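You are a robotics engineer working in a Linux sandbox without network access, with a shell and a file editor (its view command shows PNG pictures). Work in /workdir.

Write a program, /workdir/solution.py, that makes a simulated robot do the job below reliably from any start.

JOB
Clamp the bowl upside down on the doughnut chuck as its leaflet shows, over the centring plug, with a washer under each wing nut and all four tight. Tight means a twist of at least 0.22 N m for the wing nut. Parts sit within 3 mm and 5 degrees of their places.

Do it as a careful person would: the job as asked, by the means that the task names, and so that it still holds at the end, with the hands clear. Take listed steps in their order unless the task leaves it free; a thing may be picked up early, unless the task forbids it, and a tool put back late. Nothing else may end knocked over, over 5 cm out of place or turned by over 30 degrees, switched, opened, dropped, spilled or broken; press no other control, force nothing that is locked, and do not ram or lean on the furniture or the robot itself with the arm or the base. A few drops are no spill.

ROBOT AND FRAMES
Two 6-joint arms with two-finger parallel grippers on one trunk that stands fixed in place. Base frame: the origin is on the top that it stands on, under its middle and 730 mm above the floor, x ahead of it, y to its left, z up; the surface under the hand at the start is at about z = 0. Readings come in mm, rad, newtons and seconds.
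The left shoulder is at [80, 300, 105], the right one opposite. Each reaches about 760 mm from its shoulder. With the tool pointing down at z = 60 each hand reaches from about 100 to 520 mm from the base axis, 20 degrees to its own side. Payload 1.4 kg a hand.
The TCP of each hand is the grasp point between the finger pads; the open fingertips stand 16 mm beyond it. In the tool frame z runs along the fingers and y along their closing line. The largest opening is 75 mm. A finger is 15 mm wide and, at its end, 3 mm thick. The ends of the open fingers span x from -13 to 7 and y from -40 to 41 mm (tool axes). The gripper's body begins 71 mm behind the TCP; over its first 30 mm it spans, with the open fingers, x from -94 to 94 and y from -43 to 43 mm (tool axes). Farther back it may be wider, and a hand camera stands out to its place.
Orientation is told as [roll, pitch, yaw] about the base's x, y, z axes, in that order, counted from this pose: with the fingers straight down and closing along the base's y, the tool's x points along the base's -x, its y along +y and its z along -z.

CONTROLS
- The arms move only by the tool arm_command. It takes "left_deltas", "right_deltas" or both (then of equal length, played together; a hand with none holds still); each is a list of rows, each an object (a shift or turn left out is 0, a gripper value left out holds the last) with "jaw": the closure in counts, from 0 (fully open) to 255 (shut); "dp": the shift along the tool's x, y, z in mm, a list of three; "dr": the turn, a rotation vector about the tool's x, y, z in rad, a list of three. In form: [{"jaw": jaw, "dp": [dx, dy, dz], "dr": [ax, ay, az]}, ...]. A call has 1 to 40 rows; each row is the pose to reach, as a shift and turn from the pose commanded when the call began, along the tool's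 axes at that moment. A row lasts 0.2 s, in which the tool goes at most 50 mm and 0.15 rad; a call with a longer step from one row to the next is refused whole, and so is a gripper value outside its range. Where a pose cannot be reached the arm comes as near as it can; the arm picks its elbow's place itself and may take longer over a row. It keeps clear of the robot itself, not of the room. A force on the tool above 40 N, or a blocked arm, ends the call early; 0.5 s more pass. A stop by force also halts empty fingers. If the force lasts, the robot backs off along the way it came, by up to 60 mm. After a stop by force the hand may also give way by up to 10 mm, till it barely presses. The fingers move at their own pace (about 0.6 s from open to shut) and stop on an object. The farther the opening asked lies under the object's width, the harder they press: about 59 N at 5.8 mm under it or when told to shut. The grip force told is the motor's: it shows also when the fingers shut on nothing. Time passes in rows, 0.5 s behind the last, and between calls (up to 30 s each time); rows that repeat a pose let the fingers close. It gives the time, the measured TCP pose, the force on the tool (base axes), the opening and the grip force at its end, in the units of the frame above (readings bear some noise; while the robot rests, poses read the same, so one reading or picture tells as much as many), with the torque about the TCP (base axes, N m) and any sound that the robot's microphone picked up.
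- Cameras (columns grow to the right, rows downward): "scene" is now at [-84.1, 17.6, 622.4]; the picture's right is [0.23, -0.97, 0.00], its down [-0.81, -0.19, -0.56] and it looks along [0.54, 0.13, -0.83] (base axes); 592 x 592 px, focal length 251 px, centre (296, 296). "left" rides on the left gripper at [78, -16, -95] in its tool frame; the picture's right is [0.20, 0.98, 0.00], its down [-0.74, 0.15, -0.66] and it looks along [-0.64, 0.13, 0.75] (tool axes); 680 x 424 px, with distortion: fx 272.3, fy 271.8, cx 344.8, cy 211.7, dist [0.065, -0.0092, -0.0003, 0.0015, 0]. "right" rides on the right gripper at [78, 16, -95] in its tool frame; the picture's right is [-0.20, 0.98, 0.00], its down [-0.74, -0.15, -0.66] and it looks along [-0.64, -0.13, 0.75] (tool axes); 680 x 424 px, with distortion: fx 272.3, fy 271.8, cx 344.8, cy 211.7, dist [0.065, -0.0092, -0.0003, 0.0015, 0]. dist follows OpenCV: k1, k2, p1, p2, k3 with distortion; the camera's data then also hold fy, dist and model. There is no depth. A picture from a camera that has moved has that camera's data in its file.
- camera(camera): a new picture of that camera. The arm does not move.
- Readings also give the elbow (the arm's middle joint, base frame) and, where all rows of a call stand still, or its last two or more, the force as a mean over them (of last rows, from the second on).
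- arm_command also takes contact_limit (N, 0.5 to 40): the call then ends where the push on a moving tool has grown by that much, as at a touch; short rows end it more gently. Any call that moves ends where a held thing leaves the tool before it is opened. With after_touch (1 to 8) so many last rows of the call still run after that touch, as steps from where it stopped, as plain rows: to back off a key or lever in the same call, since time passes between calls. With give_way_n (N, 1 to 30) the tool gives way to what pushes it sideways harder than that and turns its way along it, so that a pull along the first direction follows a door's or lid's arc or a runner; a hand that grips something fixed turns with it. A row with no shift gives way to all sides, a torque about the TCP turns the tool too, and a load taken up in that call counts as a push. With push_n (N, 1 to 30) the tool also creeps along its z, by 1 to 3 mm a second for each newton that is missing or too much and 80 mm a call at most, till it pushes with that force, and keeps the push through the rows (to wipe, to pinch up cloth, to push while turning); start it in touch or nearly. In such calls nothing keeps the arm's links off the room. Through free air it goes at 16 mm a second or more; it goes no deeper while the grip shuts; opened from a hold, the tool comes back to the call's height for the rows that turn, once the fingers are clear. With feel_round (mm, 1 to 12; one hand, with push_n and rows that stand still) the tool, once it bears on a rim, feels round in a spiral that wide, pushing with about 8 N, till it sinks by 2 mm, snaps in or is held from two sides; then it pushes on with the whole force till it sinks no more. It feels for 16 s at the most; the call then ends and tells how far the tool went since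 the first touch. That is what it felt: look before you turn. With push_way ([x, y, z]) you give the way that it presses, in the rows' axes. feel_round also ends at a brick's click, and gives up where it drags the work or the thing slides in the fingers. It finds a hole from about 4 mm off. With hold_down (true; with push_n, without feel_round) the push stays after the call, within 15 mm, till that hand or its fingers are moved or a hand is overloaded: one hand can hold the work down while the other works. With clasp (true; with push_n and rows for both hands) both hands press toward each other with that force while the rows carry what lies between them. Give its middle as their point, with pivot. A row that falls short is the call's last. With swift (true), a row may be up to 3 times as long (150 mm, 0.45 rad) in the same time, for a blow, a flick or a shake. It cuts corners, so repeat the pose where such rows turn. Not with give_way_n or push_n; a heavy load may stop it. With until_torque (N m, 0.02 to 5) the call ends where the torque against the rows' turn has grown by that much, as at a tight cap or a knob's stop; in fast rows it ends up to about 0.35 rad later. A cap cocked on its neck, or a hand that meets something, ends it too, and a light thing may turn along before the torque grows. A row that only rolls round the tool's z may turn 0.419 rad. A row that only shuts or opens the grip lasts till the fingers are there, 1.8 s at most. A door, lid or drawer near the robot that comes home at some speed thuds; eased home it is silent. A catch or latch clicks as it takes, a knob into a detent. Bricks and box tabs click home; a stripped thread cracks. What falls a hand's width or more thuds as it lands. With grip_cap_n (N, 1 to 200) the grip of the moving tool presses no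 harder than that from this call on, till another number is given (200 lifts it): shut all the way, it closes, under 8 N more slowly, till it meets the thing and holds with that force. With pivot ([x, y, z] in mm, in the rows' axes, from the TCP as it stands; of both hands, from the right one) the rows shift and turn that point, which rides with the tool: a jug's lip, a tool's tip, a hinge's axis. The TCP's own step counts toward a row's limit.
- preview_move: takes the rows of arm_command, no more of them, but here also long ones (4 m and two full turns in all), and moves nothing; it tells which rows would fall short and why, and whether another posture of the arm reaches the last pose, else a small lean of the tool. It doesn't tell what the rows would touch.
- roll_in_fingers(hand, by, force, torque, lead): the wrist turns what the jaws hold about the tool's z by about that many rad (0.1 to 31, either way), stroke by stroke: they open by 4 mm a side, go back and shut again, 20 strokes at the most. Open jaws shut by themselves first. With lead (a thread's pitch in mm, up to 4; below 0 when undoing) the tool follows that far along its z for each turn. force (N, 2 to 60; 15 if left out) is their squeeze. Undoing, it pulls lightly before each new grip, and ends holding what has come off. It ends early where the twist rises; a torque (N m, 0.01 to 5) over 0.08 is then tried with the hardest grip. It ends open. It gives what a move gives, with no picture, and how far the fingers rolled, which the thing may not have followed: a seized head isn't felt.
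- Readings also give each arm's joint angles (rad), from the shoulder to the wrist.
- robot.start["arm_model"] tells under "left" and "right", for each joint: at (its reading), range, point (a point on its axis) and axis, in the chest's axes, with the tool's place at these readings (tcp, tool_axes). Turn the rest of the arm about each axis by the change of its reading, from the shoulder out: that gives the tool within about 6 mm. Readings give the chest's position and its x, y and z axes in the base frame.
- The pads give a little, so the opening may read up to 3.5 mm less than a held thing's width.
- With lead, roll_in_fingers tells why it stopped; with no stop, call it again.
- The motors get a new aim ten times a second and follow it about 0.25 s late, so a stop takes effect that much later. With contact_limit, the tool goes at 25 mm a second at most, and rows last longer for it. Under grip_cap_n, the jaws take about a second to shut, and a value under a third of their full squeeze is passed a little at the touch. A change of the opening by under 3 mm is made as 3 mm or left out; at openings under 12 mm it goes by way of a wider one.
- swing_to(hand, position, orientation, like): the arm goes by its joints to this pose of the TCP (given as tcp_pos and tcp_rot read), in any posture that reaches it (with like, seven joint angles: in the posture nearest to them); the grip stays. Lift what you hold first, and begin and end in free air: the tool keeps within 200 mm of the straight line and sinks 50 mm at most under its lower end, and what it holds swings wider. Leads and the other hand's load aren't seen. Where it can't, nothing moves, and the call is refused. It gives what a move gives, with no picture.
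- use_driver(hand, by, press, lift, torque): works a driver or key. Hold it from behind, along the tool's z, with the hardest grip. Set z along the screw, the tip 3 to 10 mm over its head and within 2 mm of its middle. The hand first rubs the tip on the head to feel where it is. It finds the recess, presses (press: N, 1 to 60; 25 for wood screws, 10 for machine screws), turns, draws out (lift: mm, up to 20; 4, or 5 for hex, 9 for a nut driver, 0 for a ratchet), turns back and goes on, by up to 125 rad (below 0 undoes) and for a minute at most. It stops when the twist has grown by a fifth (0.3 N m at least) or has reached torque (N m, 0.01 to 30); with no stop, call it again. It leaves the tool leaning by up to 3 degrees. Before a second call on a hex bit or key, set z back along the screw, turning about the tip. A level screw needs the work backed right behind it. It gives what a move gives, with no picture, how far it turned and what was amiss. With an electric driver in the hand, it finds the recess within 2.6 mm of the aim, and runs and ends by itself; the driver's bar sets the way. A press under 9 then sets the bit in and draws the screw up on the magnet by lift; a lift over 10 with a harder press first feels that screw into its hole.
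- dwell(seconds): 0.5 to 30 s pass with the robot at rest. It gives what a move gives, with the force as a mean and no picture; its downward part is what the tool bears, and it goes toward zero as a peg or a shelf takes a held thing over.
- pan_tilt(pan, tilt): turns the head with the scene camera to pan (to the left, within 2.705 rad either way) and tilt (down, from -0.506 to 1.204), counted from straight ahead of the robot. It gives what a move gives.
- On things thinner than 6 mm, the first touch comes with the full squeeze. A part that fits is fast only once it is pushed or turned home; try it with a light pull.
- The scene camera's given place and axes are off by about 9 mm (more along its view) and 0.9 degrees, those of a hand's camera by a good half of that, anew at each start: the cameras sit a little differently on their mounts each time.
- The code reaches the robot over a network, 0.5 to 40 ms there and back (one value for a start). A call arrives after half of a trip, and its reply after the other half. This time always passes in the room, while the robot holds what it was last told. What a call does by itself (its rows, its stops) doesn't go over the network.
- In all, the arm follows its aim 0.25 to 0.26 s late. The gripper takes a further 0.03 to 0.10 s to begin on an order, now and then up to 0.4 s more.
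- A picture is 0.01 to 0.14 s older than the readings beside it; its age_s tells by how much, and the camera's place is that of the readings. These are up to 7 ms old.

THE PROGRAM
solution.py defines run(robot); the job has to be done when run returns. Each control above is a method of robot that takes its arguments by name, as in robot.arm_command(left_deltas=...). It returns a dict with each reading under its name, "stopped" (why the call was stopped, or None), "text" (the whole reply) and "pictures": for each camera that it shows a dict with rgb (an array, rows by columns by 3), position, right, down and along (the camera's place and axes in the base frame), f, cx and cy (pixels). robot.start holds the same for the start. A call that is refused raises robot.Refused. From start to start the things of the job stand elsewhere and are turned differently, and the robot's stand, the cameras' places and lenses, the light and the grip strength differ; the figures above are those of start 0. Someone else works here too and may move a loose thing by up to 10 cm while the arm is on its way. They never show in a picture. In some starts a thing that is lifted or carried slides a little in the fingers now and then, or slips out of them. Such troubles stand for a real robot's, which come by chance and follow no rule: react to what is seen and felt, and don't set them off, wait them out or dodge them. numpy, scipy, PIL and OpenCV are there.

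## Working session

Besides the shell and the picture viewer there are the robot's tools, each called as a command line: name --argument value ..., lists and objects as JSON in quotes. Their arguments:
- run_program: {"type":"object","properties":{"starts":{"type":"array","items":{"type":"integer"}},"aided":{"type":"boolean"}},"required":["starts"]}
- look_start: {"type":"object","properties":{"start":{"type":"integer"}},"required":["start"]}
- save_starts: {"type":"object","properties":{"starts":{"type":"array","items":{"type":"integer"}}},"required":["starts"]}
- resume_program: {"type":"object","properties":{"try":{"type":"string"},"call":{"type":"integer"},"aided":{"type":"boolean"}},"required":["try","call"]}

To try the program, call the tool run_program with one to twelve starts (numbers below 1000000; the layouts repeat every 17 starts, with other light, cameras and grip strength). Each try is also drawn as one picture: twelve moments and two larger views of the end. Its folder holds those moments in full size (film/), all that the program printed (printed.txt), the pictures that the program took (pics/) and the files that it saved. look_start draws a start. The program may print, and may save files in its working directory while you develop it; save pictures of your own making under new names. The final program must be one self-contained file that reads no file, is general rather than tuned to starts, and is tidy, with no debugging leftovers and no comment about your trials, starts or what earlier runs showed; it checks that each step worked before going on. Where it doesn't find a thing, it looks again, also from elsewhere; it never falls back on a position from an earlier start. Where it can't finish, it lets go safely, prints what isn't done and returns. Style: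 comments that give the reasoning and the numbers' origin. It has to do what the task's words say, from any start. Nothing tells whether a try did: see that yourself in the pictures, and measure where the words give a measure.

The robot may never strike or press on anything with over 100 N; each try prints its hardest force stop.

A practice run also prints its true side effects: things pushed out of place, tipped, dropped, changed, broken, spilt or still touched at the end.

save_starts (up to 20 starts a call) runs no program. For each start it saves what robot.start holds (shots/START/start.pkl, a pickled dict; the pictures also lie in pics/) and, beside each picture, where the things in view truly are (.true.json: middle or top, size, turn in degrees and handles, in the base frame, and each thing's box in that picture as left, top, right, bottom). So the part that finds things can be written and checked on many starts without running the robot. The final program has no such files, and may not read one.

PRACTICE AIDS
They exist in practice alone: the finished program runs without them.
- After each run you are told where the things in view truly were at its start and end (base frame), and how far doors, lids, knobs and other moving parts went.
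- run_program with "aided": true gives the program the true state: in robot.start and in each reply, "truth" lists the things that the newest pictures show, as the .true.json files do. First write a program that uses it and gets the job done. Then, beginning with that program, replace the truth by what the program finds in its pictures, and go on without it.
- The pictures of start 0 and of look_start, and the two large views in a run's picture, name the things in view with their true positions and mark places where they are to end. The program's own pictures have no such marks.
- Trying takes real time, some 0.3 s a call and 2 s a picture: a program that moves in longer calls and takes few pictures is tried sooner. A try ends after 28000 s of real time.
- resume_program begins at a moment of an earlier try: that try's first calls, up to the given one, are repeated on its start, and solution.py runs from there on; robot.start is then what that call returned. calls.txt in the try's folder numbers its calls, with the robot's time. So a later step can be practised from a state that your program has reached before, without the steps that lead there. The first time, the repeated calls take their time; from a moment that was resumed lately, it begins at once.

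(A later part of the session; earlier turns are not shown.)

View /workdir/view/c.png

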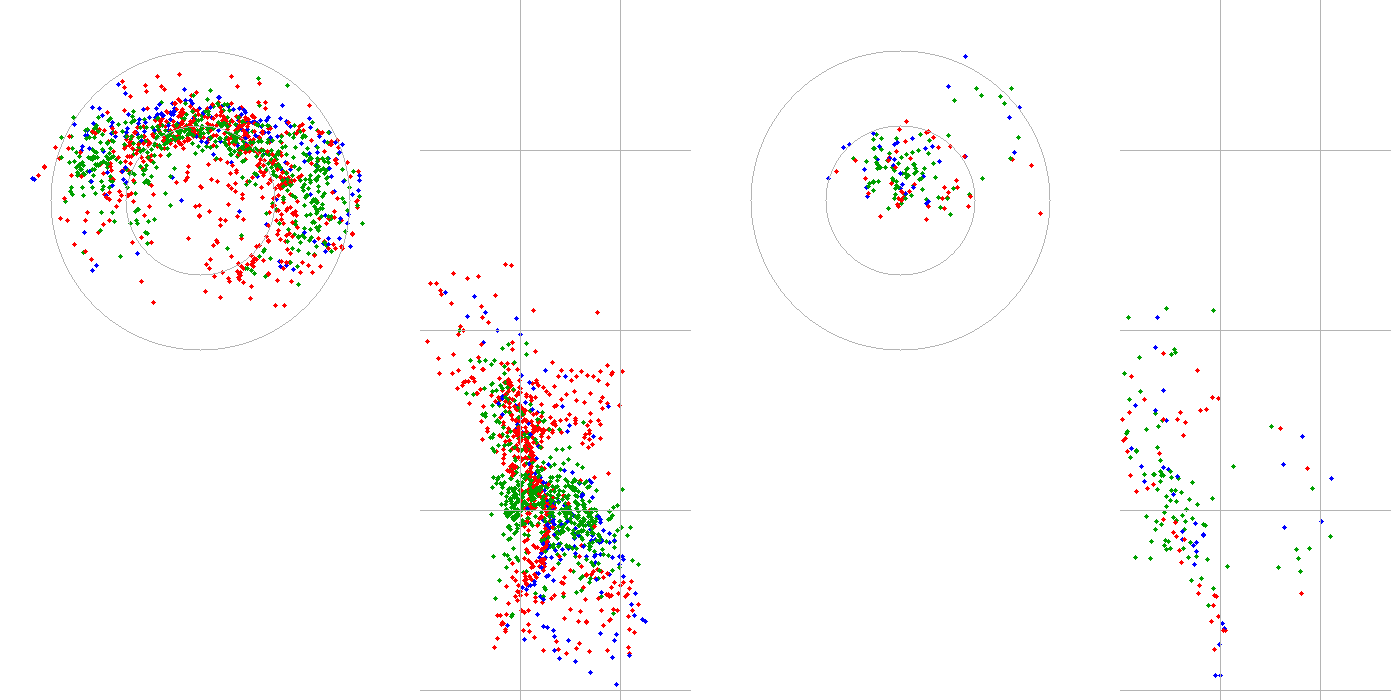

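```bash
cd /workdir; ls; wc -l src/*.py; cat src/a_base.py src/c_space.py
```

```text
__pycache__
build.py
cal.py
cal3.pkl
calall.py
data
dev.py
dev_full.py
dm.py
e1.py
ed.py
exp.py
ext.py
fitk.py
geo.py
harness.py
kin.py
layouts.py
lib.py
lib_v0.py
lib_v1.py
mont.py
pics
runs
sfit.py
sfm.py
shapefit.py
shots
sm.py
solution.py
src
src_v0
start0
sv.py
t1.py
t10.py
t11.py
t12.py
t13.py
t14.py
t15.py
t16.py
t17.py
t18.py
t19.py
t2.py
t20.py
t21.py
t22.out
t22.py
t23.py
t24.py
t25.py
t26.py
t27.py
t28.py
t29.py
t3.py
t30.py
t31.py
t4.py
t5.py
t6.py
t7.py
t8.py
t9.py
truthlib.py
view
vis.py
why.py
   186 src/a_base.py
   115 src/b_shapes.py
   121 src/c_space.py
   197 src/d_arm.py
   130 src/e_parts.py
   131 src/f_bench.py
   175 src/g_sight.py
   124 src/h_calib.py
   115 src/i_look.py
   253 src/j_survey.py
   117 src/k_plan.py
   128 src/l_hands.py
   104 src/m_job.py
   183 src/n_nuts.py
    53 src/o_run.py
  2132 total
"""Clamp a bowl on a doughnut chuck: plug, bowl, ring, four washers, four wing nuts.

Lengths are in mm, angles in rad, forces in N; a pose is a 4x4 matrix in the robot's base frame.
"""
import collections
import contextlib
import functools
import itertools

import cv2
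import numpy as np
from scipy.linalg import block_diag
from scipy.ndimage import median_filter, uniform_filter
from scipy.spatial import ConvexHull
from scipy.spatial.transform import Rotation

DEG = np.pi / 180
X, Y, Z = 0, 1, 2
UP = np.array([0.0, 0.0, 1.0])


class Setback(Exception):
    """A step did not work out; it can be tried again after a fresh look."""


# ---------------------------------------------------------------- poses

def unit(v):
    return v / np.maximum(np.linalg.norm(v, axis=-1, keepdims=True), 1e-12)


def wrap(angle, period=2 * np.pi):
    return (angle + period / 2) % period - period / 2


def rot(axis, angle):
    """Turn about a coordinate axis; an array of angles gives an array of poses."""
    i, j = (axis + 1) % 3, (axis + 2) % 3
    T = np.zeros(np.shape(angle) + (4, 4))
    T[..., axis, axis] = T[..., 3, 3] = 1
    T[..., i, i] = T[..., j, j] = np.cos(angle)
    T[..., j, i] = np.sin(angle)
    T[..., i, j] = -T[..., j, i]
    return T


def shift(x=0.0, y=0.0, z=0.0):
    T = np.zeros(np.broadcast(x, y, z).shape + (4, 4)) + np.eye(4)
    T[..., 0, 3], T[..., 1, 3], T[..., 2, 3] = x, y, z
    return T


def nudge(step):
    """Pose of a step [shift, rotation vector]."""
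    step = np.asarray(step, float)
    T = shift(step[..., 0], step[..., 1], step[..., 2])
    T[..., :3, :3] = Rotation.from_rotvec(step[..., 3:].reshape(-1, 3)).as_matrix().reshape(T[..., :3, :3].shape)
    return T


def step_of(T):
    """Inverse of nudge."""
    turn = Rotation.from_matrix(T[..., :3, :3].reshape(-1, 3, 3)).as_rotvec()
    return np.concatenate([T[..., :3, 3], turn.reshape(T[..., :3, 3].shape)], axis=-1)


def gap(A, B):
    """Shift and turn that take A to B, along the base's axes."""
    return np.r_[B[:3, 3] - A[:3, 3], Rotation.from_matrix(B[:3, :3] @ A[:3, :3].T).as_rotvec()]


def moved(T, step):
    """T after such a shift and turn."""
    out = nudge(step) @ T
    out[:3, 3] = T[:3, 3] + step[:3]
    return out


def inv(T):
    return np.linalg.inv(T)


def place(T):
    return T[..., :3, 3]


def apply(T, points):
    return np.asarray(points, float) @ np.swapaxes(T[..., :3, :3], -1, -2) + T[..., None, :3, 3]


def heading(v):
    return np.arctan2(v[..., 1], v[..., 0])


def tilt_of(T):
    return np.arccos(np.clip(T[..., 2, 2], -1, 1))


def level(T):
    """The upright pose with the same place and heading."""
    return shift(*place(T)) @ rot(Z, heading(T[:3, X]))


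def between(A, B, count):
    """Poses on the straight way from A (left out) to B."""
    step = step_of(inv(A) @ B)
    return A @ nudge(np.linspace(0, 1, count + 1)[1:, None] * step)


def pointing(yaw, lean=0.0, side=0.0):
    """Tool axes: fingers down, then leaning outward along the yaw, and sideways."""
    return rot(Z, yaw) @ rot(Y, -np.asarray(lean)) @ rot(X, side) @ rot(Y, np.pi)


# ---------------------------------------------------------------- kinematics

# Link offsets, joint axes and ranges as robot.start["arm_model"] gives them, with all six
# angles counted the same way on both arms.
LINKS = [((0, 0, 0), Z), ((20, 0, 0), Y), ((0, 0, 264), Y), ((-60, 0, 245), Y), ((0, 0, 74), X), ((0, 0, 0), Z)]
FLANGE_TO_TCP = shift(44, 0, 166.3)
SHOULDER = {"left": shift(60, 300, 105), "right": shift(60, -300, 105)}
UPPER_ARM, FOREARM, ELBOW_BEND = 264.0, np.hypot(60, 245), np.arctan2(60, 245)
# The first joint is kept to the half in front; the elbow is kept off the stretched arm.
LOWEST = np.array([-2.5, -1.536, ELBOW_BEND + 0.12, -1.536, -1.536, -2.059])
HIGHEST = np.array([2.5, 2.059, 3.054, 1.536, 1.536, 2.059])


def frames(side, q):
    """Poses of the six links and, last, of the TCP; q may be an array of postures."""
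    T, out = SHOULDER[side], []
    for j, (offset, axis) in enumerate(LINKS):
        T = T @ shift(*offset) @ rot(axis, q[..., j])
        out.append(T)
    return np.stack(out + [T @ FLANGE_TO_TCP], axis=-3)


def forward(side, q):
    return frames(side, q)[..., 6, :, :]


def inverse(side, T):
    """Joint angles for tool poses, elbow up; NaN beyond reach."""
    W = inv(SHOULDER[side]) @ T @ inv(FLANGE_TO_TCP)
    q0 = heading(place(W))
    W = rot(Z, -q0) @ W
    pitch = np.arctan2(W[..., 0, 2], W[..., 2, 2]) % (2 * np.pi)
    q4 = -np.arcsin(np.clip(W[..., 1, 2], -1, 1))
    q5 = np.arctan2(W[..., 1, 0], W[..., 1, 1])
    r = W[..., 0, 3] - 20 - 74 * np.sin(pitch)
    z = W[..., 2, 3] - 74 * np.cos(pitch)
    cosine = (r * r + z * z - UPPER_ARM ** 2 - FOREARM ** 2) / (2 * UPPER_ARM * FOREARM)
    bend = np.arccos(np.where(np.abs(cosine) <= 1, cosine, np.nan))
    q1 = np.arctan2(r, z) - np.arctan2(FOREARM * np.sin(bend), UPPER_ARM + FOREARM * np.cos(bend))
    q2 = bend + ELBOW_BEND
    return np.stack([q0, q1, q2, pitch - q1 - q2, q4, q5], axis=-1)


def joint_axes(F):
    return np.stack([F[..., j, :3, axis] for j, (_, axis) in enumerate(LINKS)], axis=-2)


def jacobian(side, q, point=(0, 0, 0)):
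    """Motion [shift, turn] of a point that rides with the tool, per joint."""
    F = frames(side, q)
    axes = joint_axes(F)
    return np.vstack([np.cross(axes, apply(F[6], [point]) - place(F[:6])).T, axes.T])


def room_left(q):
    """How far the nearest joint is from its end; negative beyond reach."""
    return np.nan_to_num(np.minimum(q - LOWEST, HIGHEST - q).min(axis=-1), nan=-1.0)


# Rough link masses (kg) with their link and centre. They only shape the sag; its size is fitted.
MASSES = [(1.2, 1, (0, 0, 132)), (1.0, 2, (-30, 0, 122)), (0.4, 3, (0, 0, 37)), (0.35, 4, (0, 0, 15)),
          (0.7, 5, (4, 0, 76))]


def weight_torque(side, q):
    """What the arm's own weight asks of each joint, in N m."""
    F = frames(side, q)
    axes, torque = joint_axes(F), np.zeros(np.shape(q))
    for mass, link, centre in MASSES:
        lever = apply(F[..., link, :, :], [centre]) - place(F[..., :link + 1, :, :])
        torque[..., :link + 1] += (axes[..., :link + 1, :] * np.cross(lever, -9.81e-3 * mass * UP)).sum(-1)
    return torque


# ---------------------------------------------------------------- room to move

def crate(low, high, T=np.eye(4), bore=None):
    """An obstacle: the box between two corners in the frame T or, given a bore, the upright tube in that box."""
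    low, high = np.array(low, float), np.array(high, float)
    return inv(T @ shift(*(low + high) / 2)), (high - low) / 2, bore


def drum(radius, bottom, top, T=np.eye(4), bore=0.0):
    return crate((-radius, -radius, bottom), (radius, radius, top), T, bore)


def distance_to(obstacles, points):
    """Distance from each point to the nearest obstacle, negative inside."""
    nearest = np.full(points.shape[:-1], 1e3, np.float32)
    points = np.moveaxis(points, -1, 0).astype(np.float32)
    for to_local, half, bore in obstacles:
        x, y, z = np.tensordot(to_local[:3, :3].astype(np.float32), points, 1)
        x, y, z = x + float(to_local[0, 3]), y + float(to_local[1, 3]), z + float(to_local[2, 3])
        if bore is None:
            out = [np.abs(x) - float(half[0]), np.abs(y) - float(half[1])]
        else:
            radius = np.sqrt(x * x + y * y)
            out = [np.maximum(radius - float(half[0]), (bore or -1e3) - radius)]
        out.append(np.abs(z) - float(half[2]))
        inside = np.minimum(np.maximum.reduce(out), 0)
        np.minimum(nearest, np.sqrt(sum(np.maximum(o, 0) ** 2 for o in out)) + inside, out=nearest)
    return nearest


def beads(start, end, radius):
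    """Overlapping balls [x, y, z, radius] along a line."""
    count = int(np.linalg.norm(np.subtract(end, start)) / max(1.2 * radius, 3.5)) + 2
    return np.c_[np.linspace(start, end, count), np.full(count, radius)]


# The hand as the cameras show it, in the tool's frame. A finger is a wedge: its straight edge
# faces the camera, its sloping edge runs back to the gripper's body, and it thickens on the way.
TIP = 16.3
FINGER_EDGE = 5.0
FINGER_SLOPE = [(-62, -94), (-46, -88), (-41, -66), (-31, -51), (-13, -33), (TIP, -5)]
FINGER_THICKNESS = [(-55, 26), (-51, 21), (0, 6), (TIP, 3)]
CAMERA_PLACE = {"left": (78, -16, -95), "right": (78, 16, -95)}


def finger_balls():
    rows = []
    for z in (TIP - 1.6, 11, 6, 0, -8, -18, -30, -43, -56):
        r = np.interp(z, *np.transpose(FINGER_THICKNESS)) / 2
        rows.append(beads((FINGER_EDGE - r, r, z), (np.interp(z, *np.transpose(FINGER_SLOPE)) + r, r, z), r))
    return np.vstack(rows)


FINGER_BALLS = finger_balls()
LINK_BALLS = {1: beads((0, 0, 140), (0, 0, 264), 48), 2: beads((-60, 0, 20), (-60, 0, 245), 42),
              3: beads((0, 0, 37), (0, 0, 74), 42)}


@functools.cache
def hand_balls(side):
    """With the fingers shut; their balls come first."""
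    camera = np.add(CAMERA_PLACE[side], (6, 0, -7))
    body = [beads((x, -46, -74), (x, 46, -74), 15) for x in (-80, -56, -32, -8)]
    return np.vstack([FINGER_BALLS, FINGER_BALLS * [1, -1, 1, 1], *body, beads((-44, 0, -105), (-44, 0, -140), 33),
                      beads((0, 0, -110), camera, 13), [[*camera, 20]]])


def arm_balls(side, F, opening, load=None):
    """Centres and radii of the balls that fill an arm, its hand and what it holds."""
    tool = hand_balls(side) if load is None else np.vstack([hand_balls(side), load])
    groups = {**LINK_BALLS, 6: tool}
    centres = [apply(F[..., link, :, :], balls[:, :3]) for link, balls in groups.items()]
    apart = np.multiply.outer(opening, np.repeat([0.5, -0.5], len(FINGER_BALLS)))
    centres[-1][..., :apart.shape[-1], :] += apart[..., None] * F[..., 6, None, :3, Y]
    return np.concatenate(centres, axis=-2), np.concatenate([balls[:, 3] for balls in groups.values()])


def own_clearance(F, centres, radii):
    """Between the hand and the same arm's foot and upper arm. The controller keeps it 58 mm off their axes."""
    hand = slice(sum(map(len, LINK_BALLS.values())), None)
    nearest = []
    for link, low, high in ((0, -105, 0), (1, 0, UPPER_ARM)):
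        local = apply(inv(F[..., link, :, :]), centres[..., hand, :])
        local[..., Z] -= np.clip(local[..., Z], low, high)
        nearest.append((np.linalg.norm(local, axis=-1) - radii[hand]).min(axis=-1) - 58)
    return np.minimum(*nearest)


def connect(start, goal, free, rng):
    """Corners of a way through joint space: direct if it is free, else by two random trees."""
    def reach(a, b):
        way = np.linspace(a, b, int(np.abs(b - a).max() / 0.04) + 2)
        ok = free(way)
        return way[-1] if ok.all() else way[max(np.argmin(ok) - 2, 0)]

    def linked(a, b):
        return np.allclose(reach(a, b), b)

    if linked(start, goal):
        return [start, goal]
    trees = [[[start]], [[goal]]]
    for attempt in range(400):
        # Drawing the upper arm back lifts the hand, so the samples lean that way.
        target = start + rng.random() * (goal - start) + rng.normal(0, 0.15 + attempt / 300, 6) - [0, 0.25, 0.1, 0, 0, 0]
        target = np.clip(target, LOWEST + 0.1, HIGHEST - 0.1)
        ends = []
        for tree in (trees if attempt % 2 else trees[::-1]):
            branch = min(tree, key=lambda b: np.linalg.norm(b[-1] - target))
            ends.append(reach(branch[-1], target))
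            tree.append(branch + [ends[-1]])
            target = ends[-1]
        if np.allclose(*ends):
            corners, way = trees[0][-1] + trees[1][-1][-2::-1], [start]
            at = 0
            while at < len(corners) - 1:
                at = next((k for k in range(len(corners) - 1, at + 1, -1) if linked(corners[at], corners[k])), at + 1)
                way.append(corners[at])
            return way
    raise Setback("no free way for the arm")
```

```bash
cd /workdir; cat src/d_arm.py src/e_parts.py src/f_bench.py
```

```text
# ---------------------------------------------------------------- the arms

# The servos act like springs (N m per rad: torque read over distance from the command), and a
# joint comes to rest about DRAG short of its command, and by DRAG_PER_LOAD more for each N m that it bears.
STIFFNESS = np.array([80.0, 80, 80, 10, 10, 10])
DRAG = np.array([3.2, 2.3, 2.5, 5, 6, 6]) * 1e-3
DRAG_PER_LOAD = np.array([0, 1, 1, 2.5, 0, 0]) * 1e-3
OPEN = 75.0
DOWNWARD = np.diag([-1.0, 1, -1])  # the tool's axes from which its orientation is counted

# What is fitted anew for each arm: joint offsets, sag per N m of weight, the first joint's backlash,
# the seat of the arm and that of its camera. Guesses and spreads are those of calibrations by camera.
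OFFSETS, SAG, SLACK, SEAT, MOUNT = slice(0, 6), slice(6, 10), 10, slice(11, 17), slice(17, 23)
ARM_GUESS = np.r_[0, 0.007, 0, 0, 0, 0, 5e-4, 6e-4, 0.009, 0.016, -0.002, 0, 0, 0, 0, -0.0145, 0, np.zeros(6)]
ARM_SPREAD = np.r_[0.008, 0.008, 0.01, 0.04, 0.03, 0.045, 4e-4, 4e-4, 0.004, 0.004, 0.001,
                   3, 3, 3, 0.005, 0.006, 1e-5, 4, 3.5, 6, 0.007, 0.007, 0.007]
# The hand is read within millimetres even where the wrist is degrees off, so the seat makes up for
# what the wrist's offsets do to the TCP in a common posture.
WRIST_LEVERS = jacobian("left", np.array([0, 0.44, 1.33, 1.37, 0, 0]))[:3] * [0, 0, 0, 1, 1, 1]


def joint_errors(side, errors, q, slack):
    """True joint angles less the read ones."""
    out = errors[..., OFFSETS] + np.zeros(np.shape(q))
    out[..., 1:5] += errors[..., SAG] * weight_torque(side, q)[..., 1:5]
    out[..., 0] += errors[..., SLACK] * slack
    return out


def seat(side, errors):
    step = errors[..., SEAT].copy()
    step[..., :3] -= errors[..., OFFSETS] @ WRIST_LEVERS.T
    return SHOULDER[side] @ nudge(step) @ inv(SHOULDER[side])


def true_tool(side, errors, q, slack):
    return seat(side, errors) @ forward(side, q + joint_errors(side, errors, q, slack))


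class Arm:
    """One arm: its readings, its fitted errors, and moves in true coordinates."""

    def __init__(self, robot, side):
        self.robot, self.side, self.other = robot, side, None
        self.errors = ARM_GUESS.copy()
        self.slack = 0.0          # which side of its backlash the first joint lies on, -1 to 1
        self.opening = OPEN       # as last asked for
        self.held = None          # the kind of thing in the fingers ...
        self.hold = None          # ... its pose in the tool's frame ...
        self.held_width = 0.0     # ... and what the fingers read on it
        self.read(robot.start)
        self.aim = self.q.copy()  # the posture last commanded
        self.mount = inv(forward(side, self.q)) @ camera_pose(robot.start["pictures"][side])

    def read(self, reply):
        """Take in a reply. Angles read in steps of 0.1 degree, the TCP finer, so they are merged."""
        side = self.side
        a = np.array(reply[side + "_joint angles"], float)
        mirror = -1 if side == "left" else 1
        q = np.array([mirror * a[0], a[1], a[3], a[4], mirror * (a[5] - np.pi / 2), mirror * a[6]])
        told = shift(*reply[side + "_tcp_pos"])
        told[:3, :3] = Rotation.from_euler("xyz", reply[side + "_tcp_rot"]).as_matrix() @ DOWNWARD
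        weight = 1 / np.repeat([0.1, 6e-4], 3)
        J = jacobian(side, q) * weight[:, None]
        self.q = q + np.linalg.solve(J.T @ J + np.eye(6) / 8e-4 ** 2, J.T @ (gap(forward(side, q), told) * weight))
        self.width = reply[side + "_gripper_width"]
        self.squeeze = reply[side + "_finger_force"]
        self.twist = reply[side + "_moment"][Z]

    @property
    def pose(self):
        return true_tool(self.side, self.errors, self.q, self.slack)

    def posture(self, T):
        """The readings at which the tool is truly at T."""
        q = inverse(self.side, inv(seat(self.side, self.errors)) @ T)
        return q - joint_errors(self.side, self.errors, q, 0)

    def links(self, q):
        return seat(self.side, self.errors) @ frames(self.side, q + joint_errors(self.side, self.errors, q, 0))

    def drag(self, q):
        return DRAG + DRAG_PER_LOAD * np.abs(weight_torque(self.side, q))

    def strain(self, q, force=(0, 0, 0), point=(0, 0, 0), torque=(0, 0, 0)):
        """How far the command must lead to carry the load and to exert a force and torque."""
        need = jacobian(self.side, q, point).T @ np.r_[np.multiply(force, 1e-3), torque]
        if self.held is not None:
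            need += jacobian(self.side, q, place(self.hold))[Z] * 9.81e-3 * GRIPS[self.held].mass
        return need / STIFFNESS

    def exerted(self, point=(0, 0, 0)):
        """Force at a point of the tool, and torque about the upright, that explain the joints' lag."""
        lag, drag = self.aim - self.q - self.strain(self.q), self.drag(self.q)
        J = jacobian(self.side, self.q, point)[[0, 1, 2, 5]].T * [1e-3, 1e-3, 1e-3, 1]
        return np.linalg.lstsq(J / (STIFFNESS * drag)[:, None], lag / drag, rcond=None)[0]

    def play(self, postures, opening=None, pace=1.0, **options):
        """Command postures one after the other, in as many rows and calls as the limits ask for."""
        rows, at = [], self.aim
        for q in np.clip(postures, LOWEST + 0.005, HIGHEST - 0.005):
            for count in itertools.count(1):
                way = np.linspace(at, q, count + 1)
                T = forward(self.side, way)
                steps = np.linalg.norm(step_of(inv(T[:-1]) @ T[1:]).reshape(-1, 2, 3), axis=2)
                if (steps < np.multiply(pace, (46, 0.14))).all():
                    break
            rows.extend(way[1:])
            at = q
        for first in range(0, len(rows), 40):
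            part = np.array(rows[first:first + 40])
            steps = step_of(inv(forward(self.side, self.aim)) @ forward(self.side, part))
            deltas = [{"dp": s[:3].tolist(), "dr": s[3:].tolist()} for s in steps]
            if opening is not None:
                deltas[0]["jaw"] = int(round(255 * (1 - opening / OPEN)))
                self.opening = opening
            before = self.q
            reply = self.robot.arm_command(**{self.side + "_deltas": deltas}, **options)
            self.read(reply)
            self.aim = part[-1]
            trail = self.q[0] - np.r_[before[0], part[:, 0]]
            far = trail[np.abs(trail) > 0.015]
            self.slack = np.sign(far[-1]) if far.size else np.clip(self.slack + trail[0] / 0.002, -1, 1)
            short = "out of reach" in reply["text"]
            if reply["stopped"]:
                # A stop sets the command of both arms to where they are.
                self.other.read(reply)
                self.aim, self.other.aim = self.q.copy(), self.other.q.copy()
            elif short:
                short = np.linalg.norm(place(forward(self.side, self.aim) - forward(self.side, self.q))) > 20
                self.rest()
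            if reply["stopped"] or short:
                raise Setback(f"the {self.side} arm stopped short ({reply['stopped'] or 'out of reach'})")

    def rest(self):
        """Command the posture that the arm has. Rows count from the last command, so that must be known."""
        T, q, mirror = forward(self.side, self.q), self.q, -1 if self.side == "left" else 1
        self.aim = q.copy()
        with contextlib.suppress(self.robot.Refused):
            self.read(self.robot.swing_to(
                hand=self.side, position=place(T).tolist(),
                orientation=Rotation.from_matrix(T[:3, :3] @ DOWNWARD).as_euler("xyz").tolist(),
                like=[mirror * q[0], q[1], 0, q[2], q[3], mirror * q[4] + np.pi / 2, mirror * q[5]]))

    def follow(self, postures, force=(0, 0, 0), point=(0, 0, 0), **options):
        """Go through postures, leading each joint by its drag and its load."""
        postures = np.atleast_2d(postures)
        if np.isnan(postures).any():
            raise Setback(f"out of the {self.side} arm's reach")
        aims, at = [], self.q
        for q in postures:
            aims.append(q + self.drag(q) * np.clip((q - at) / 0.004, -1, 1) + self.strain(q, force, point))
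            at = q
        self.play(aims, **options)

    def glide(self, T, stride=10.0, **options):
        """Go straight to T, so many mm a row."""
        step = step_of(inv(self.pose) @ T)
        count = int(max(np.linalg.norm(step[:3]) / stride, np.linalg.norm(step[3:]) / 0.12)) + 1
        self.follow(self.posture(between(self.pose, T, count)), **options)

    def settle(self, T, point=(0, 0, 0), within=0.6, height=1.2, angle=0.015, tries=12):
        """Bring a point of the tool to its place in T, in free air. Returns the miss in mm.

        The joints stick and then slip by about 5 mrad, so small corrections cannot be shared out
        among all six. Each try moves only the set of joints that promises the smallest miss.
        """
        weight = 1 / np.array([within, within, height, angle, angle, angle])
        extra = np.zeros(6)
        for attempt in range(tries + 1):
            q = self.q
            miss = gap(self.pose @ shift(*point), T @ shift(*point)) * weight
            if attempt == tries or (np.linalg.norm(miss[:3]) < 1 and np.linalg.norm(miss[3:]) < 1.5):
                return np.linalg.norm(miss[:2]) * within
            J, options = jacobian(self.side, q, point) * weight[:, None], []
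            for chosen in list(itertools.product((False, True), repeat=6))[1:]:
                move = np.linalg.lstsq(J * chosen, miss, rcond=None)[0]
                move = np.sign(move) * np.maximum(np.abs(move), 0.0035) * chosen
                options.append((np.sum((miss - J @ move) ** 2) + np.sum((0.0015 * J * chosen) ** 2), move))
            move = min(options, key=lambda o: o[0])[1]
            extra = np.where(move * extra > 0, extra, 0)
            self.play([q + move + 0.8 * self.drag(q) * np.sign(move) + extra + self.strain(q)])
            extra = np.where(np.abs(self.q - q) > 0.002, 0, extra + 0.002 * np.sign(move))

    def shut(self, force):
        """Close on what is between the fingers; a capped grip takes about a second."""
        self.play([self.aim] * 6, opening=0, grip_cap_n=force)
        return self.width

    def open(self, opening):
        """Open the fingers; a wrist that is wound up is eased first, or it would spring."""
        self.held = None
        if np.abs(self.aim - self.q).max() > 0.03:
            self.play([self.q])
        self.play([self.aim] * 2, opening=opening)


# ---------------------------------------------------------------- the things of the job

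FLAT = (0.3, 0.004)  # spread of height and tilt for what lies flat on the top


class Kind:
    """What a thing looks like and how much room it takes, in its own frame (z up from its foot)."""

    def __init__(self, name, shape, solids=(), turns=0, rests=(np.eye(4),), give=FLAT, tint=None):
        self.name, self.shape, self.solids = name, shape, solids
        self.turns = turns  # how often it looks the same in a full turn; 0 for a round thing
        self.rests = rests  # the poses in which it is found ...
        self.give = give    # ... and their spread in height and tilt
        self.tint = tint    # weights of L, a and b, and the least that it differs from the bench by them
        self.small = shape.radius < 30

    def spread(self, across, turn):
        """Of a pose at rest whose place and heading are known that well."""
        return np.array([across, across, self.give[0], self.give[1], self.give[1], turn if self.turns else 1e-3])

    def headings(self, step):
        """Turns about the upright that give each look once, so many rad apart."""
        return rot(Z, np.arange(0, 2 * np.pi / self.turns - 1e-6, step) if self.turns else np.zeros(1))


WOOD, METAL = ((0, 0, 1), 12), ((0, -1, 0), -8)  # yellower than the bench; hardly redder
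# All measures were taken from pictures of the hand cameras.
CHUCK_TOP, STUD_TOP, RING_SEAT, RING_THICKNESS, WASHER_THICKNESS = 48.0, 104.5, 80.0, 12.0, 2.0
STUDS = [(80 * np.cos(a), 80 * np.sin(a), 0) for a in np.arange(45, 360, 90) * DEG]  # in order round the chuck
PEGS = [(x, -24, 0) for x in (-84, -28, 28, 84)]
PEG_SHOULDER = 18.0
WING = [(7.6, 1.5), (12, 3.1), (16.8, 8.1), (18.4, 11.5), (19.4, 15.1), (17.9, 18.6), (14.1, 19.6), (10, 16.6), (6.4, 10)]
WING_TIP = 15.0  # height of the nut's widest place
PITCH = 1.25     # M8


CHUCK = Kind("chuck",
             Shape(rod(94.8, 30.3, CHUCK_TOP, 48), rod(4.6, CHUCK_TOP, 58.3, 12),
                   *[lathe([(0, CHUCK_TOP), (3.8, CHUCK_TOP), (3.8, STUD_TOP - 0.7), (3.1, STUD_TOP), (0, STUD_TOP)], 12, at)
                     for at in STUDS]),
             [drum(95, 0, CHUCK_TOP)] + [drum(4, 0, STUD_TOP, T=shift(*at)) for at in STUDS], turns=4, tint=WOOD)
PLUG = Kind("plug", Shape(lathe([(0, 0), (54.3, 0), (54.3, 3.5), (51.4, 8.5), (15.8, 6.5), (15.8, 23), (0, 23)], 36), crease=0.9),
            [drum(53.5, 0, 8), drum(15.5, 0, 25)], tint=((1, 0, 1), 15))
BOWL = Kind("bowl", Shape(lathe([(0, 0), (61.5, 0), (60.5, 10), (57.5, 20), (52.2, 29), (44.5, 37), (32.5, 43), (22.6, 44),
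                                 (24.5, 56), (0, 56)], 36)),
            [drum(61.5, 0, 18), drum(56, 0, 29), drum(48, 0, 37), drum(38, 0, 43), drum(24.5, 0, 56)],
            tint=((0, 1, 0), 12))
# The ring's holes and its cork lining count only as lines on its top.
RING = Kind("ring", Shape(lathe([(47, 0), (95, 0), (95, 12), (47, 12)], 48), lathe([(44.4, 4), (47, 4), (47, 12), (44, 12)], 32),
                          *[rod(4.5, 11, 12.02, 12, at) for at in STUDS]),
            [drum(95, 0, RING_THICKNESS, bore=44.5)], turns=4, rests=[shift(z=8)], give=(7, 0.09), tint=WOOD)
WASHER = Kind("washer", Shape(lathe([(4.5, 0), (12, 0), (12, 2), (4.5, 2)], 24)), [drum(12, 0, 2)], tint=METAL)
NUT = Kind("wing nut", Shape(lathe([(4.5, 0), (8, 0), (6.4, 10.2), (4.5, 10.2)], 16),
                             *[capped([[(way * x, way * y, z) for x, z in WING] for y in (1.3, -1.3)]) for way in (1, -1)], glossy=True),
           [drum(8, 0, 10), crate((-19.3, -1.3, 4), (19.3, 1.3, 19.5))], turns=2,
           rests=[shift(z=z) @ rot(X, tilt * DEG) @ shift(z=-10)  # lying, leaning on an edge, standing
                  for z, tilt in ((6.3, 96), (6.3, -96), (13, 122), (13, -122), (10, 0))],
           give=(3, 0.2), tint=METAL)
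BOARD = Kind("peg board", Shape(brick((-110, -46, 0), (110, 46, 7)),
                                *[lathe([(0, 7), (5.3, 7), (5.3, 18), (3, 18), (3, 22), (0, 22)], 12, at) for at in PEGS]),
             [crate((-110, -46, 0), (110, 46, 7))] + [drum(5.3, 0, 22, T=shift(*at)) for at in PEGS], turns=1, tint=WOOD)
REST = Kind("ring rest", Shape(brick((-85, -41, 0), (85, -29, 15)), brick((-85, 29, 0), (85, 41, 15)), brick((-6, -29, 0), (6, 29, 4))),
            [crate((-85, -41, 0), (85, 41, 16))], turns=2, tint=((-1, 0, 0), 3))
# The leaflet leans back from its lower edge, its print toward -y; every other panel gives the lines between them.
SHEET = shift(0, -96, 0) @ rot(X, 61 * DEG)
PRINT = [brick((-210, 0, -1), (210, 303, 0))] + [brick((x, y, 0), (x + 100, y + 132, 0.1))
                                                 for x, y in ((-200, 10), (-100, 142), (0, 10), (100, 142))]
LEAFLET = Kind("leaflet", Shape(*[(apply(SHEET, corners), faces) for corners, faces in PRINT]),
               [crate((-210, 0, -110), (210, 303, 0), SHEET)], turns=1)
# Sections of a finger: z, near and far edge along x, and the thickness at each.
FINGER = [(-62, 5.3, -65, 27, 8), (-51, 5.3, -54.3, 24.4, 7), (-10.8, 5.3, -28.6, 7.4, 4), (16.8, 5.3, -7.4, 2.4, 2.4)]


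def finger_pair(width, grow=0.0, sections=FINGER):
    inner = width / 2 + 0.7 - grow
    one = np.array([[(far - grow, inner, z + grow), (near + grow, inner, z + grow), (near + grow, inner + a + 2 * grow, z + grow),
                     (far - grow, inner + b + 2 * grow, z + grow)] for z, near, far, a, b in sections])
    return capped(one), capped(one[:, ::-1] * [1, -1, 1])


def fingers(width):
    return Kind("fingers", Shape(*finger_pair(width), crease=-1), turns=1)


PALM = brick((-94, -66, -100), (6, 66, -48))


def hand_shape(width):
    """All of the hand that stands in its camera's way, with half a millimetre for blur."""
    return Shape(*finger_pair(width, 0.5), PALM)


def pinch(leans, depth):
    """Tool poses that close along y on the origin, with the fingers' lowest corner so deep below it."""
    leans = np.asarray(leans) * DEG
    along = np.clip(leans / 0.5, -1, 1) * FINGER_EDGE  # the point of the fingers' end that lies under the origin
    lowest = (FINGER_EDGE - np.abs(along)) * np.abs(np.sin(leans))
    return shift(z=lowest - depth) @ pointing(0, leans) @ shift(-along, 0, -TIP)


class Grip:
    """How a kind is held. A family of grasps is (tool poses in the thing's frame, the width that the fingers read, cost)."""

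    def __init__(self, families, spare, squeeze, mass):
        self.grasps = np.vstack([poses for poses, _, _ in families])
        self.widths, self.costs = np.vstack([np.tile(rest, (len(poses), 1)) for poses, *rest in families]).T
        self.openings, self.opening = self.widths + spare, self.widths[0] + spare
        self.squeeze, self.mass = squeeze, mass


LEANS = np.arange(-27.5, 86, 7.5)
QUARTER = rot(Z, np.pi / 2)
SPAN, BOSS = 37.8, 13.0  # what the fingers read across a nut's wings and across its boss
FROM_ABOVE = shift(z=WING_TIP) @ QUARTER @ pinch(LEANS, 11)
GRIPS = {
    PLUG: Grip([(shift(z=18) @ pinch(LEANS, 7.5), 31, 0)], spare=21, squeeze=40, mass=0.06),   # by its knob
    BOWL: Grip([(shift(z=52) @ pinch(LEANS, 6.5), 47.5, 0)], spare=20, squeeze=45, mass=0.1),  # by its foot
    # By its wall, between two holes and either way round. Fingers that reached deeper would meet the bowl.
    RING: Grip([(rot(Z, a * DEG) @ shift(0, 69.7, 9) @ rot(Z, way) @ pinch(LEANS, 4.5), 49.8, 0)
                for a in (-22, -11, 0, 11, 22) for way in (0, np.pi)], spare=18, squeeze=55, mass=0.17),
    # By its rim: deep in the fingers where there is room below it, with the very tips on a bare top.
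    WASHER: Grip([(shift(z=1) @ pinch(LEANS, depth), 22.9, cost) for depth, cost in ((5.5, 0), (1.5, 3))],
                 spare=13, squeeze=50, mass=0.006),
    # Standing or lying by the tips of its wings; lying also along its boss, to get it out of a corner.
    NUT: Grip([(FROM_ABOVE, SPAN, 0)]
              + [(shift(z=WING_TIP) @ rot(X, tilt * DEG) @ QUARTER @ pinch(np.arange(-35, 46, 8), 5.5), SPAN, 0) for tilt in (96, -96)]
              + [(shift(z=6) @ rot(X, tilt * DEG) @ pinch((-35, -25, -10, 10, 30, 45), 5), BOSS, 2) for tilt in (90, -90)],
              spare=15, squeeze=25, mass=0.012)}


# ---------------------------------------------------------------- the bench and the ways over it

PARKED = np.array([0, -0.6, 1.3, 1.3, 0, 0])  # upright over its own foot: it hides least and blocks nothing
TOP = crate((-2000, -2000, -100), (2000, 2000, 0))
FLOORS = {BOARD: 7.0, CHUCK: CHUCK_TOP, RING: RING_THICKNESS}  # level tops that something may fall on
HEAD_POST = [drum(55, 0, 75), crate((-160, -45, 0), (32, 45, 720))]
# An arm as boxes on its links: foot, upper arm, forearm, then motor, body, fingers and camera of the hand.
ARM_BOXES = [(0, (-45, -45, -105), (55, 45, 35)), (1, (-45, -45, 0), (45, 45, 310)), (2, (-100, -40, -40), (0, 40, 290)), (6, (-78, -36, -260), (-10, 36, -86)),
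             (6, (-96, -62, -86), (8, 62, -48)), (6, (-60, -48, -48), (6, 48, 17)), (6, (0, -32, -122), (102, 32, -78))]


class Thing:
    """A thing for as long as nothing moves it: its pose as fitted, and what was expected of that."""

    def __init__(self, kind, pose, spread):
        self.kind, self.pose, self.guess, self.spread = kind, pose, pose, np.array(spread, float)
        self.sights = []   # the directions from which a hand's camera has seen it
        self.misses = 0    # pictures in a row that should have shown it and did not
        self.done = False  # it is where the job wants it

    @property
    def middle(self):
        return apply(self.pose, [self.kind.shape.middle])[0]

    def obstacles(self):
        return [(to_local @ inv(self.pose), half, bore) for to_local, half, bore in self.kind.solids]


def balls_of(kind, hold):
    """Balls in the tool's frame that fill a held thing."""
    radius = 3.0 if kind.small else 6.0
    cells = np.unique(np.round(kind.shape.corners / radius / 1.5), axis=0, return_index=True)[1]
    corners = kind.shape.corners[cells]
    inward = np.clip(kind.shape.middle - corners, -radius, radius)
    return np.c_[apply(hold, corners + inward * [0.5, 0.5, 1]), np.full(len(corners), radius)]


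class Bench:
    """Where things are thought to be, and moves that keep clear of them."""

    def __init__(self, robot):
        self.arms = {side: Arm(robot, side) for side in SHOULDER}
        self.arms["left"].other, self.arms["right"].other = self.arms["right"], self.arms["left"]
        self.things = []
        self.rng = np.random.default_rng(0)

    def all_of(self, kind):
        return [thing for thing in self.things if thing.kind is kind]

    def number(self, arm):
        return list(self.arms).index(arm.side)

    def walls(self):
        """The leaflet leans on the wall with one corner, and the chuck is fixed square to that wall."""
        if not (self.all_of(LEAFLET) and self.all_of(CHUCK)):
            return []
        leaflet, chuck = (level(self.all_of(kind)[0].pose) for kind in (LEAFLET, CHUCK))
        askew = np.clip(wrap(heading(chuck[:3, X]) - heading(leaflet[:3, X]), np.pi / 2), -0.25, 0.25)
        return [crate((-2000, 96 + 210 * abs(np.sin(askew)), 0), (2000, 1000, 2000), leaflet @ rot(Z, askew))]

    def floor_under(self, point):
        """The height of what a loose thing there would rest on."""
        tops = [0.0]
        for thing in self.things:
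            top = thing.pose[Z, 3] + FLOORS.get(thing.kind, np.inf)
            if top < point[Z] + 4 and distance_to(thing.obstacles()[:1], np.array([[*point[:2], top - 1]]))[0] < 0:
                tops.append(top)
        return max(tops)

    def obstacles(self, arm=None, but=None, top=True):
        """All that is in the way; for an arm, also the other one, which is parked while it works."""
        found = [TOP] * top + HEAD_POST + self.walls()
        if arm:
            found += [crate(low, high, arm.other.links(PARKED)[link]) for link, low, high in ARM_BOXES]
        return found + [o for thing in self.things if thing is not but for o in thing.obstacles()]

    def clearance(self, arm, q, opening, obstacles, load=None):
        F = arm.links(q)
        centres, radii = arm_balls(arm.side, F, opening, load)
        # The arm knows where its own foot is, so a quarter of the margin will do there.
        return np.minimum((distance_to(obstacles, centres) - radii).min(axis=-1), 4 * own_clearance(F, centres, radii))

    def travel(self, arm, goal, opening=None, margin=22.0):
        """Go to a posture by a free way. The other arm is parked first."""
        if goal is not PARKED:
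            self.park(arm.other)
        obstacles = self.obstacles(arm)
        load = None if arm.held is None else balls_of(arm.held, arm.hold)
        width = max(arm.width, opening or 0)
        ends = np.array([arm.q, goal])
        room = self.clearance(arm, ends, width, obstacles, load)

        def free(way):
            # An end may lie closer to something than the margin; the way then has to gain room from it.
            from_ends = np.linalg.norm(way[:, None] - ends, axis=2)
            needed = np.minimum(margin, (room - 1 + 40 * from_ends).min(axis=1))
            return self.clearance(arm, way, width, obstacles, load) > needed

        # Loose things may have been moved, so a long way leads over them: with the upper arm drawn back.
        corners = [arm.q, goal]
        tips = place(forward(arm.side, ends))
        if np.linalg.norm(tips[0] - tips[1]) > 90:
            high = np.clip(ends + np.outer(np.clip(170 - tips[:, Z], 0, 130) / 400, [0, -1, 0, 1, 0, 0]),
                           LOWEST + 0.06, HIGHEST - 0.06)
            corners[1:1] = high[free(high)]
        way = [arm.q] + [q for a, b in zip(corners, corners[1:]) for q in connect(a, b, free, self.rng)[1:]]
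        arm.follow(way[1:], opening=opening, pace=1.0 if arm.held is None else 0.6)
        if np.abs(arm.q - goal).max() > 0.05:
            arm.rest()
            raise Setback(f"the {arm.side} arm has not arrived")

    def park(self, arm):
        if np.abs(arm.q - PARKED).max() > 0.1:
            self.travel(arm, PARKED, margin=30)

    def viewpoints(self, arm, target, distance, margin):
        """Postures from which the hand's camera has a free view of a point, with their lines of sight."""
        n, rng = 3000, self.rng
        # The fingers fill the picture's lower half, so the point has to show in the upper one.
        u, v = rng.uniform(-0.65, 0.65, n), rng.uniform(0.25, 0.5, n)
        ray = rot(Z, rng.uniform(-np.pi, np.pi, n)) @ rot(X, np.pi - rng.uniform(0, 60, n) * DEG)
        camera = (shift(*target) @ ray @ shift(z=-rng.uniform(*distance, n)) @ rot(Z, rng.uniform(-np.pi, np.pi, n))
                  @ rot(X, -v) @ rot(Y, -u))
        q = arm.posture(camera @ inv(arm.mount))
        good = np.flatnonzero((room_left(q) > 0.08) & (q[:, 1] > -0.9) & (q[:, 2] < 2.6))[:300]
        q, eye, sight, obstacles = q[good], place(camera[good]), ray[good, :3, Z], self.obstacles(arm)
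        line = np.linspace(eye, target - 65 * sight, 15)
        good = (self.clearance(arm, q, OPEN, obstacles) > margin) & (distance_to(obstacles, line).min(axis=0) > 0)
        return q[good], sight[good]
```

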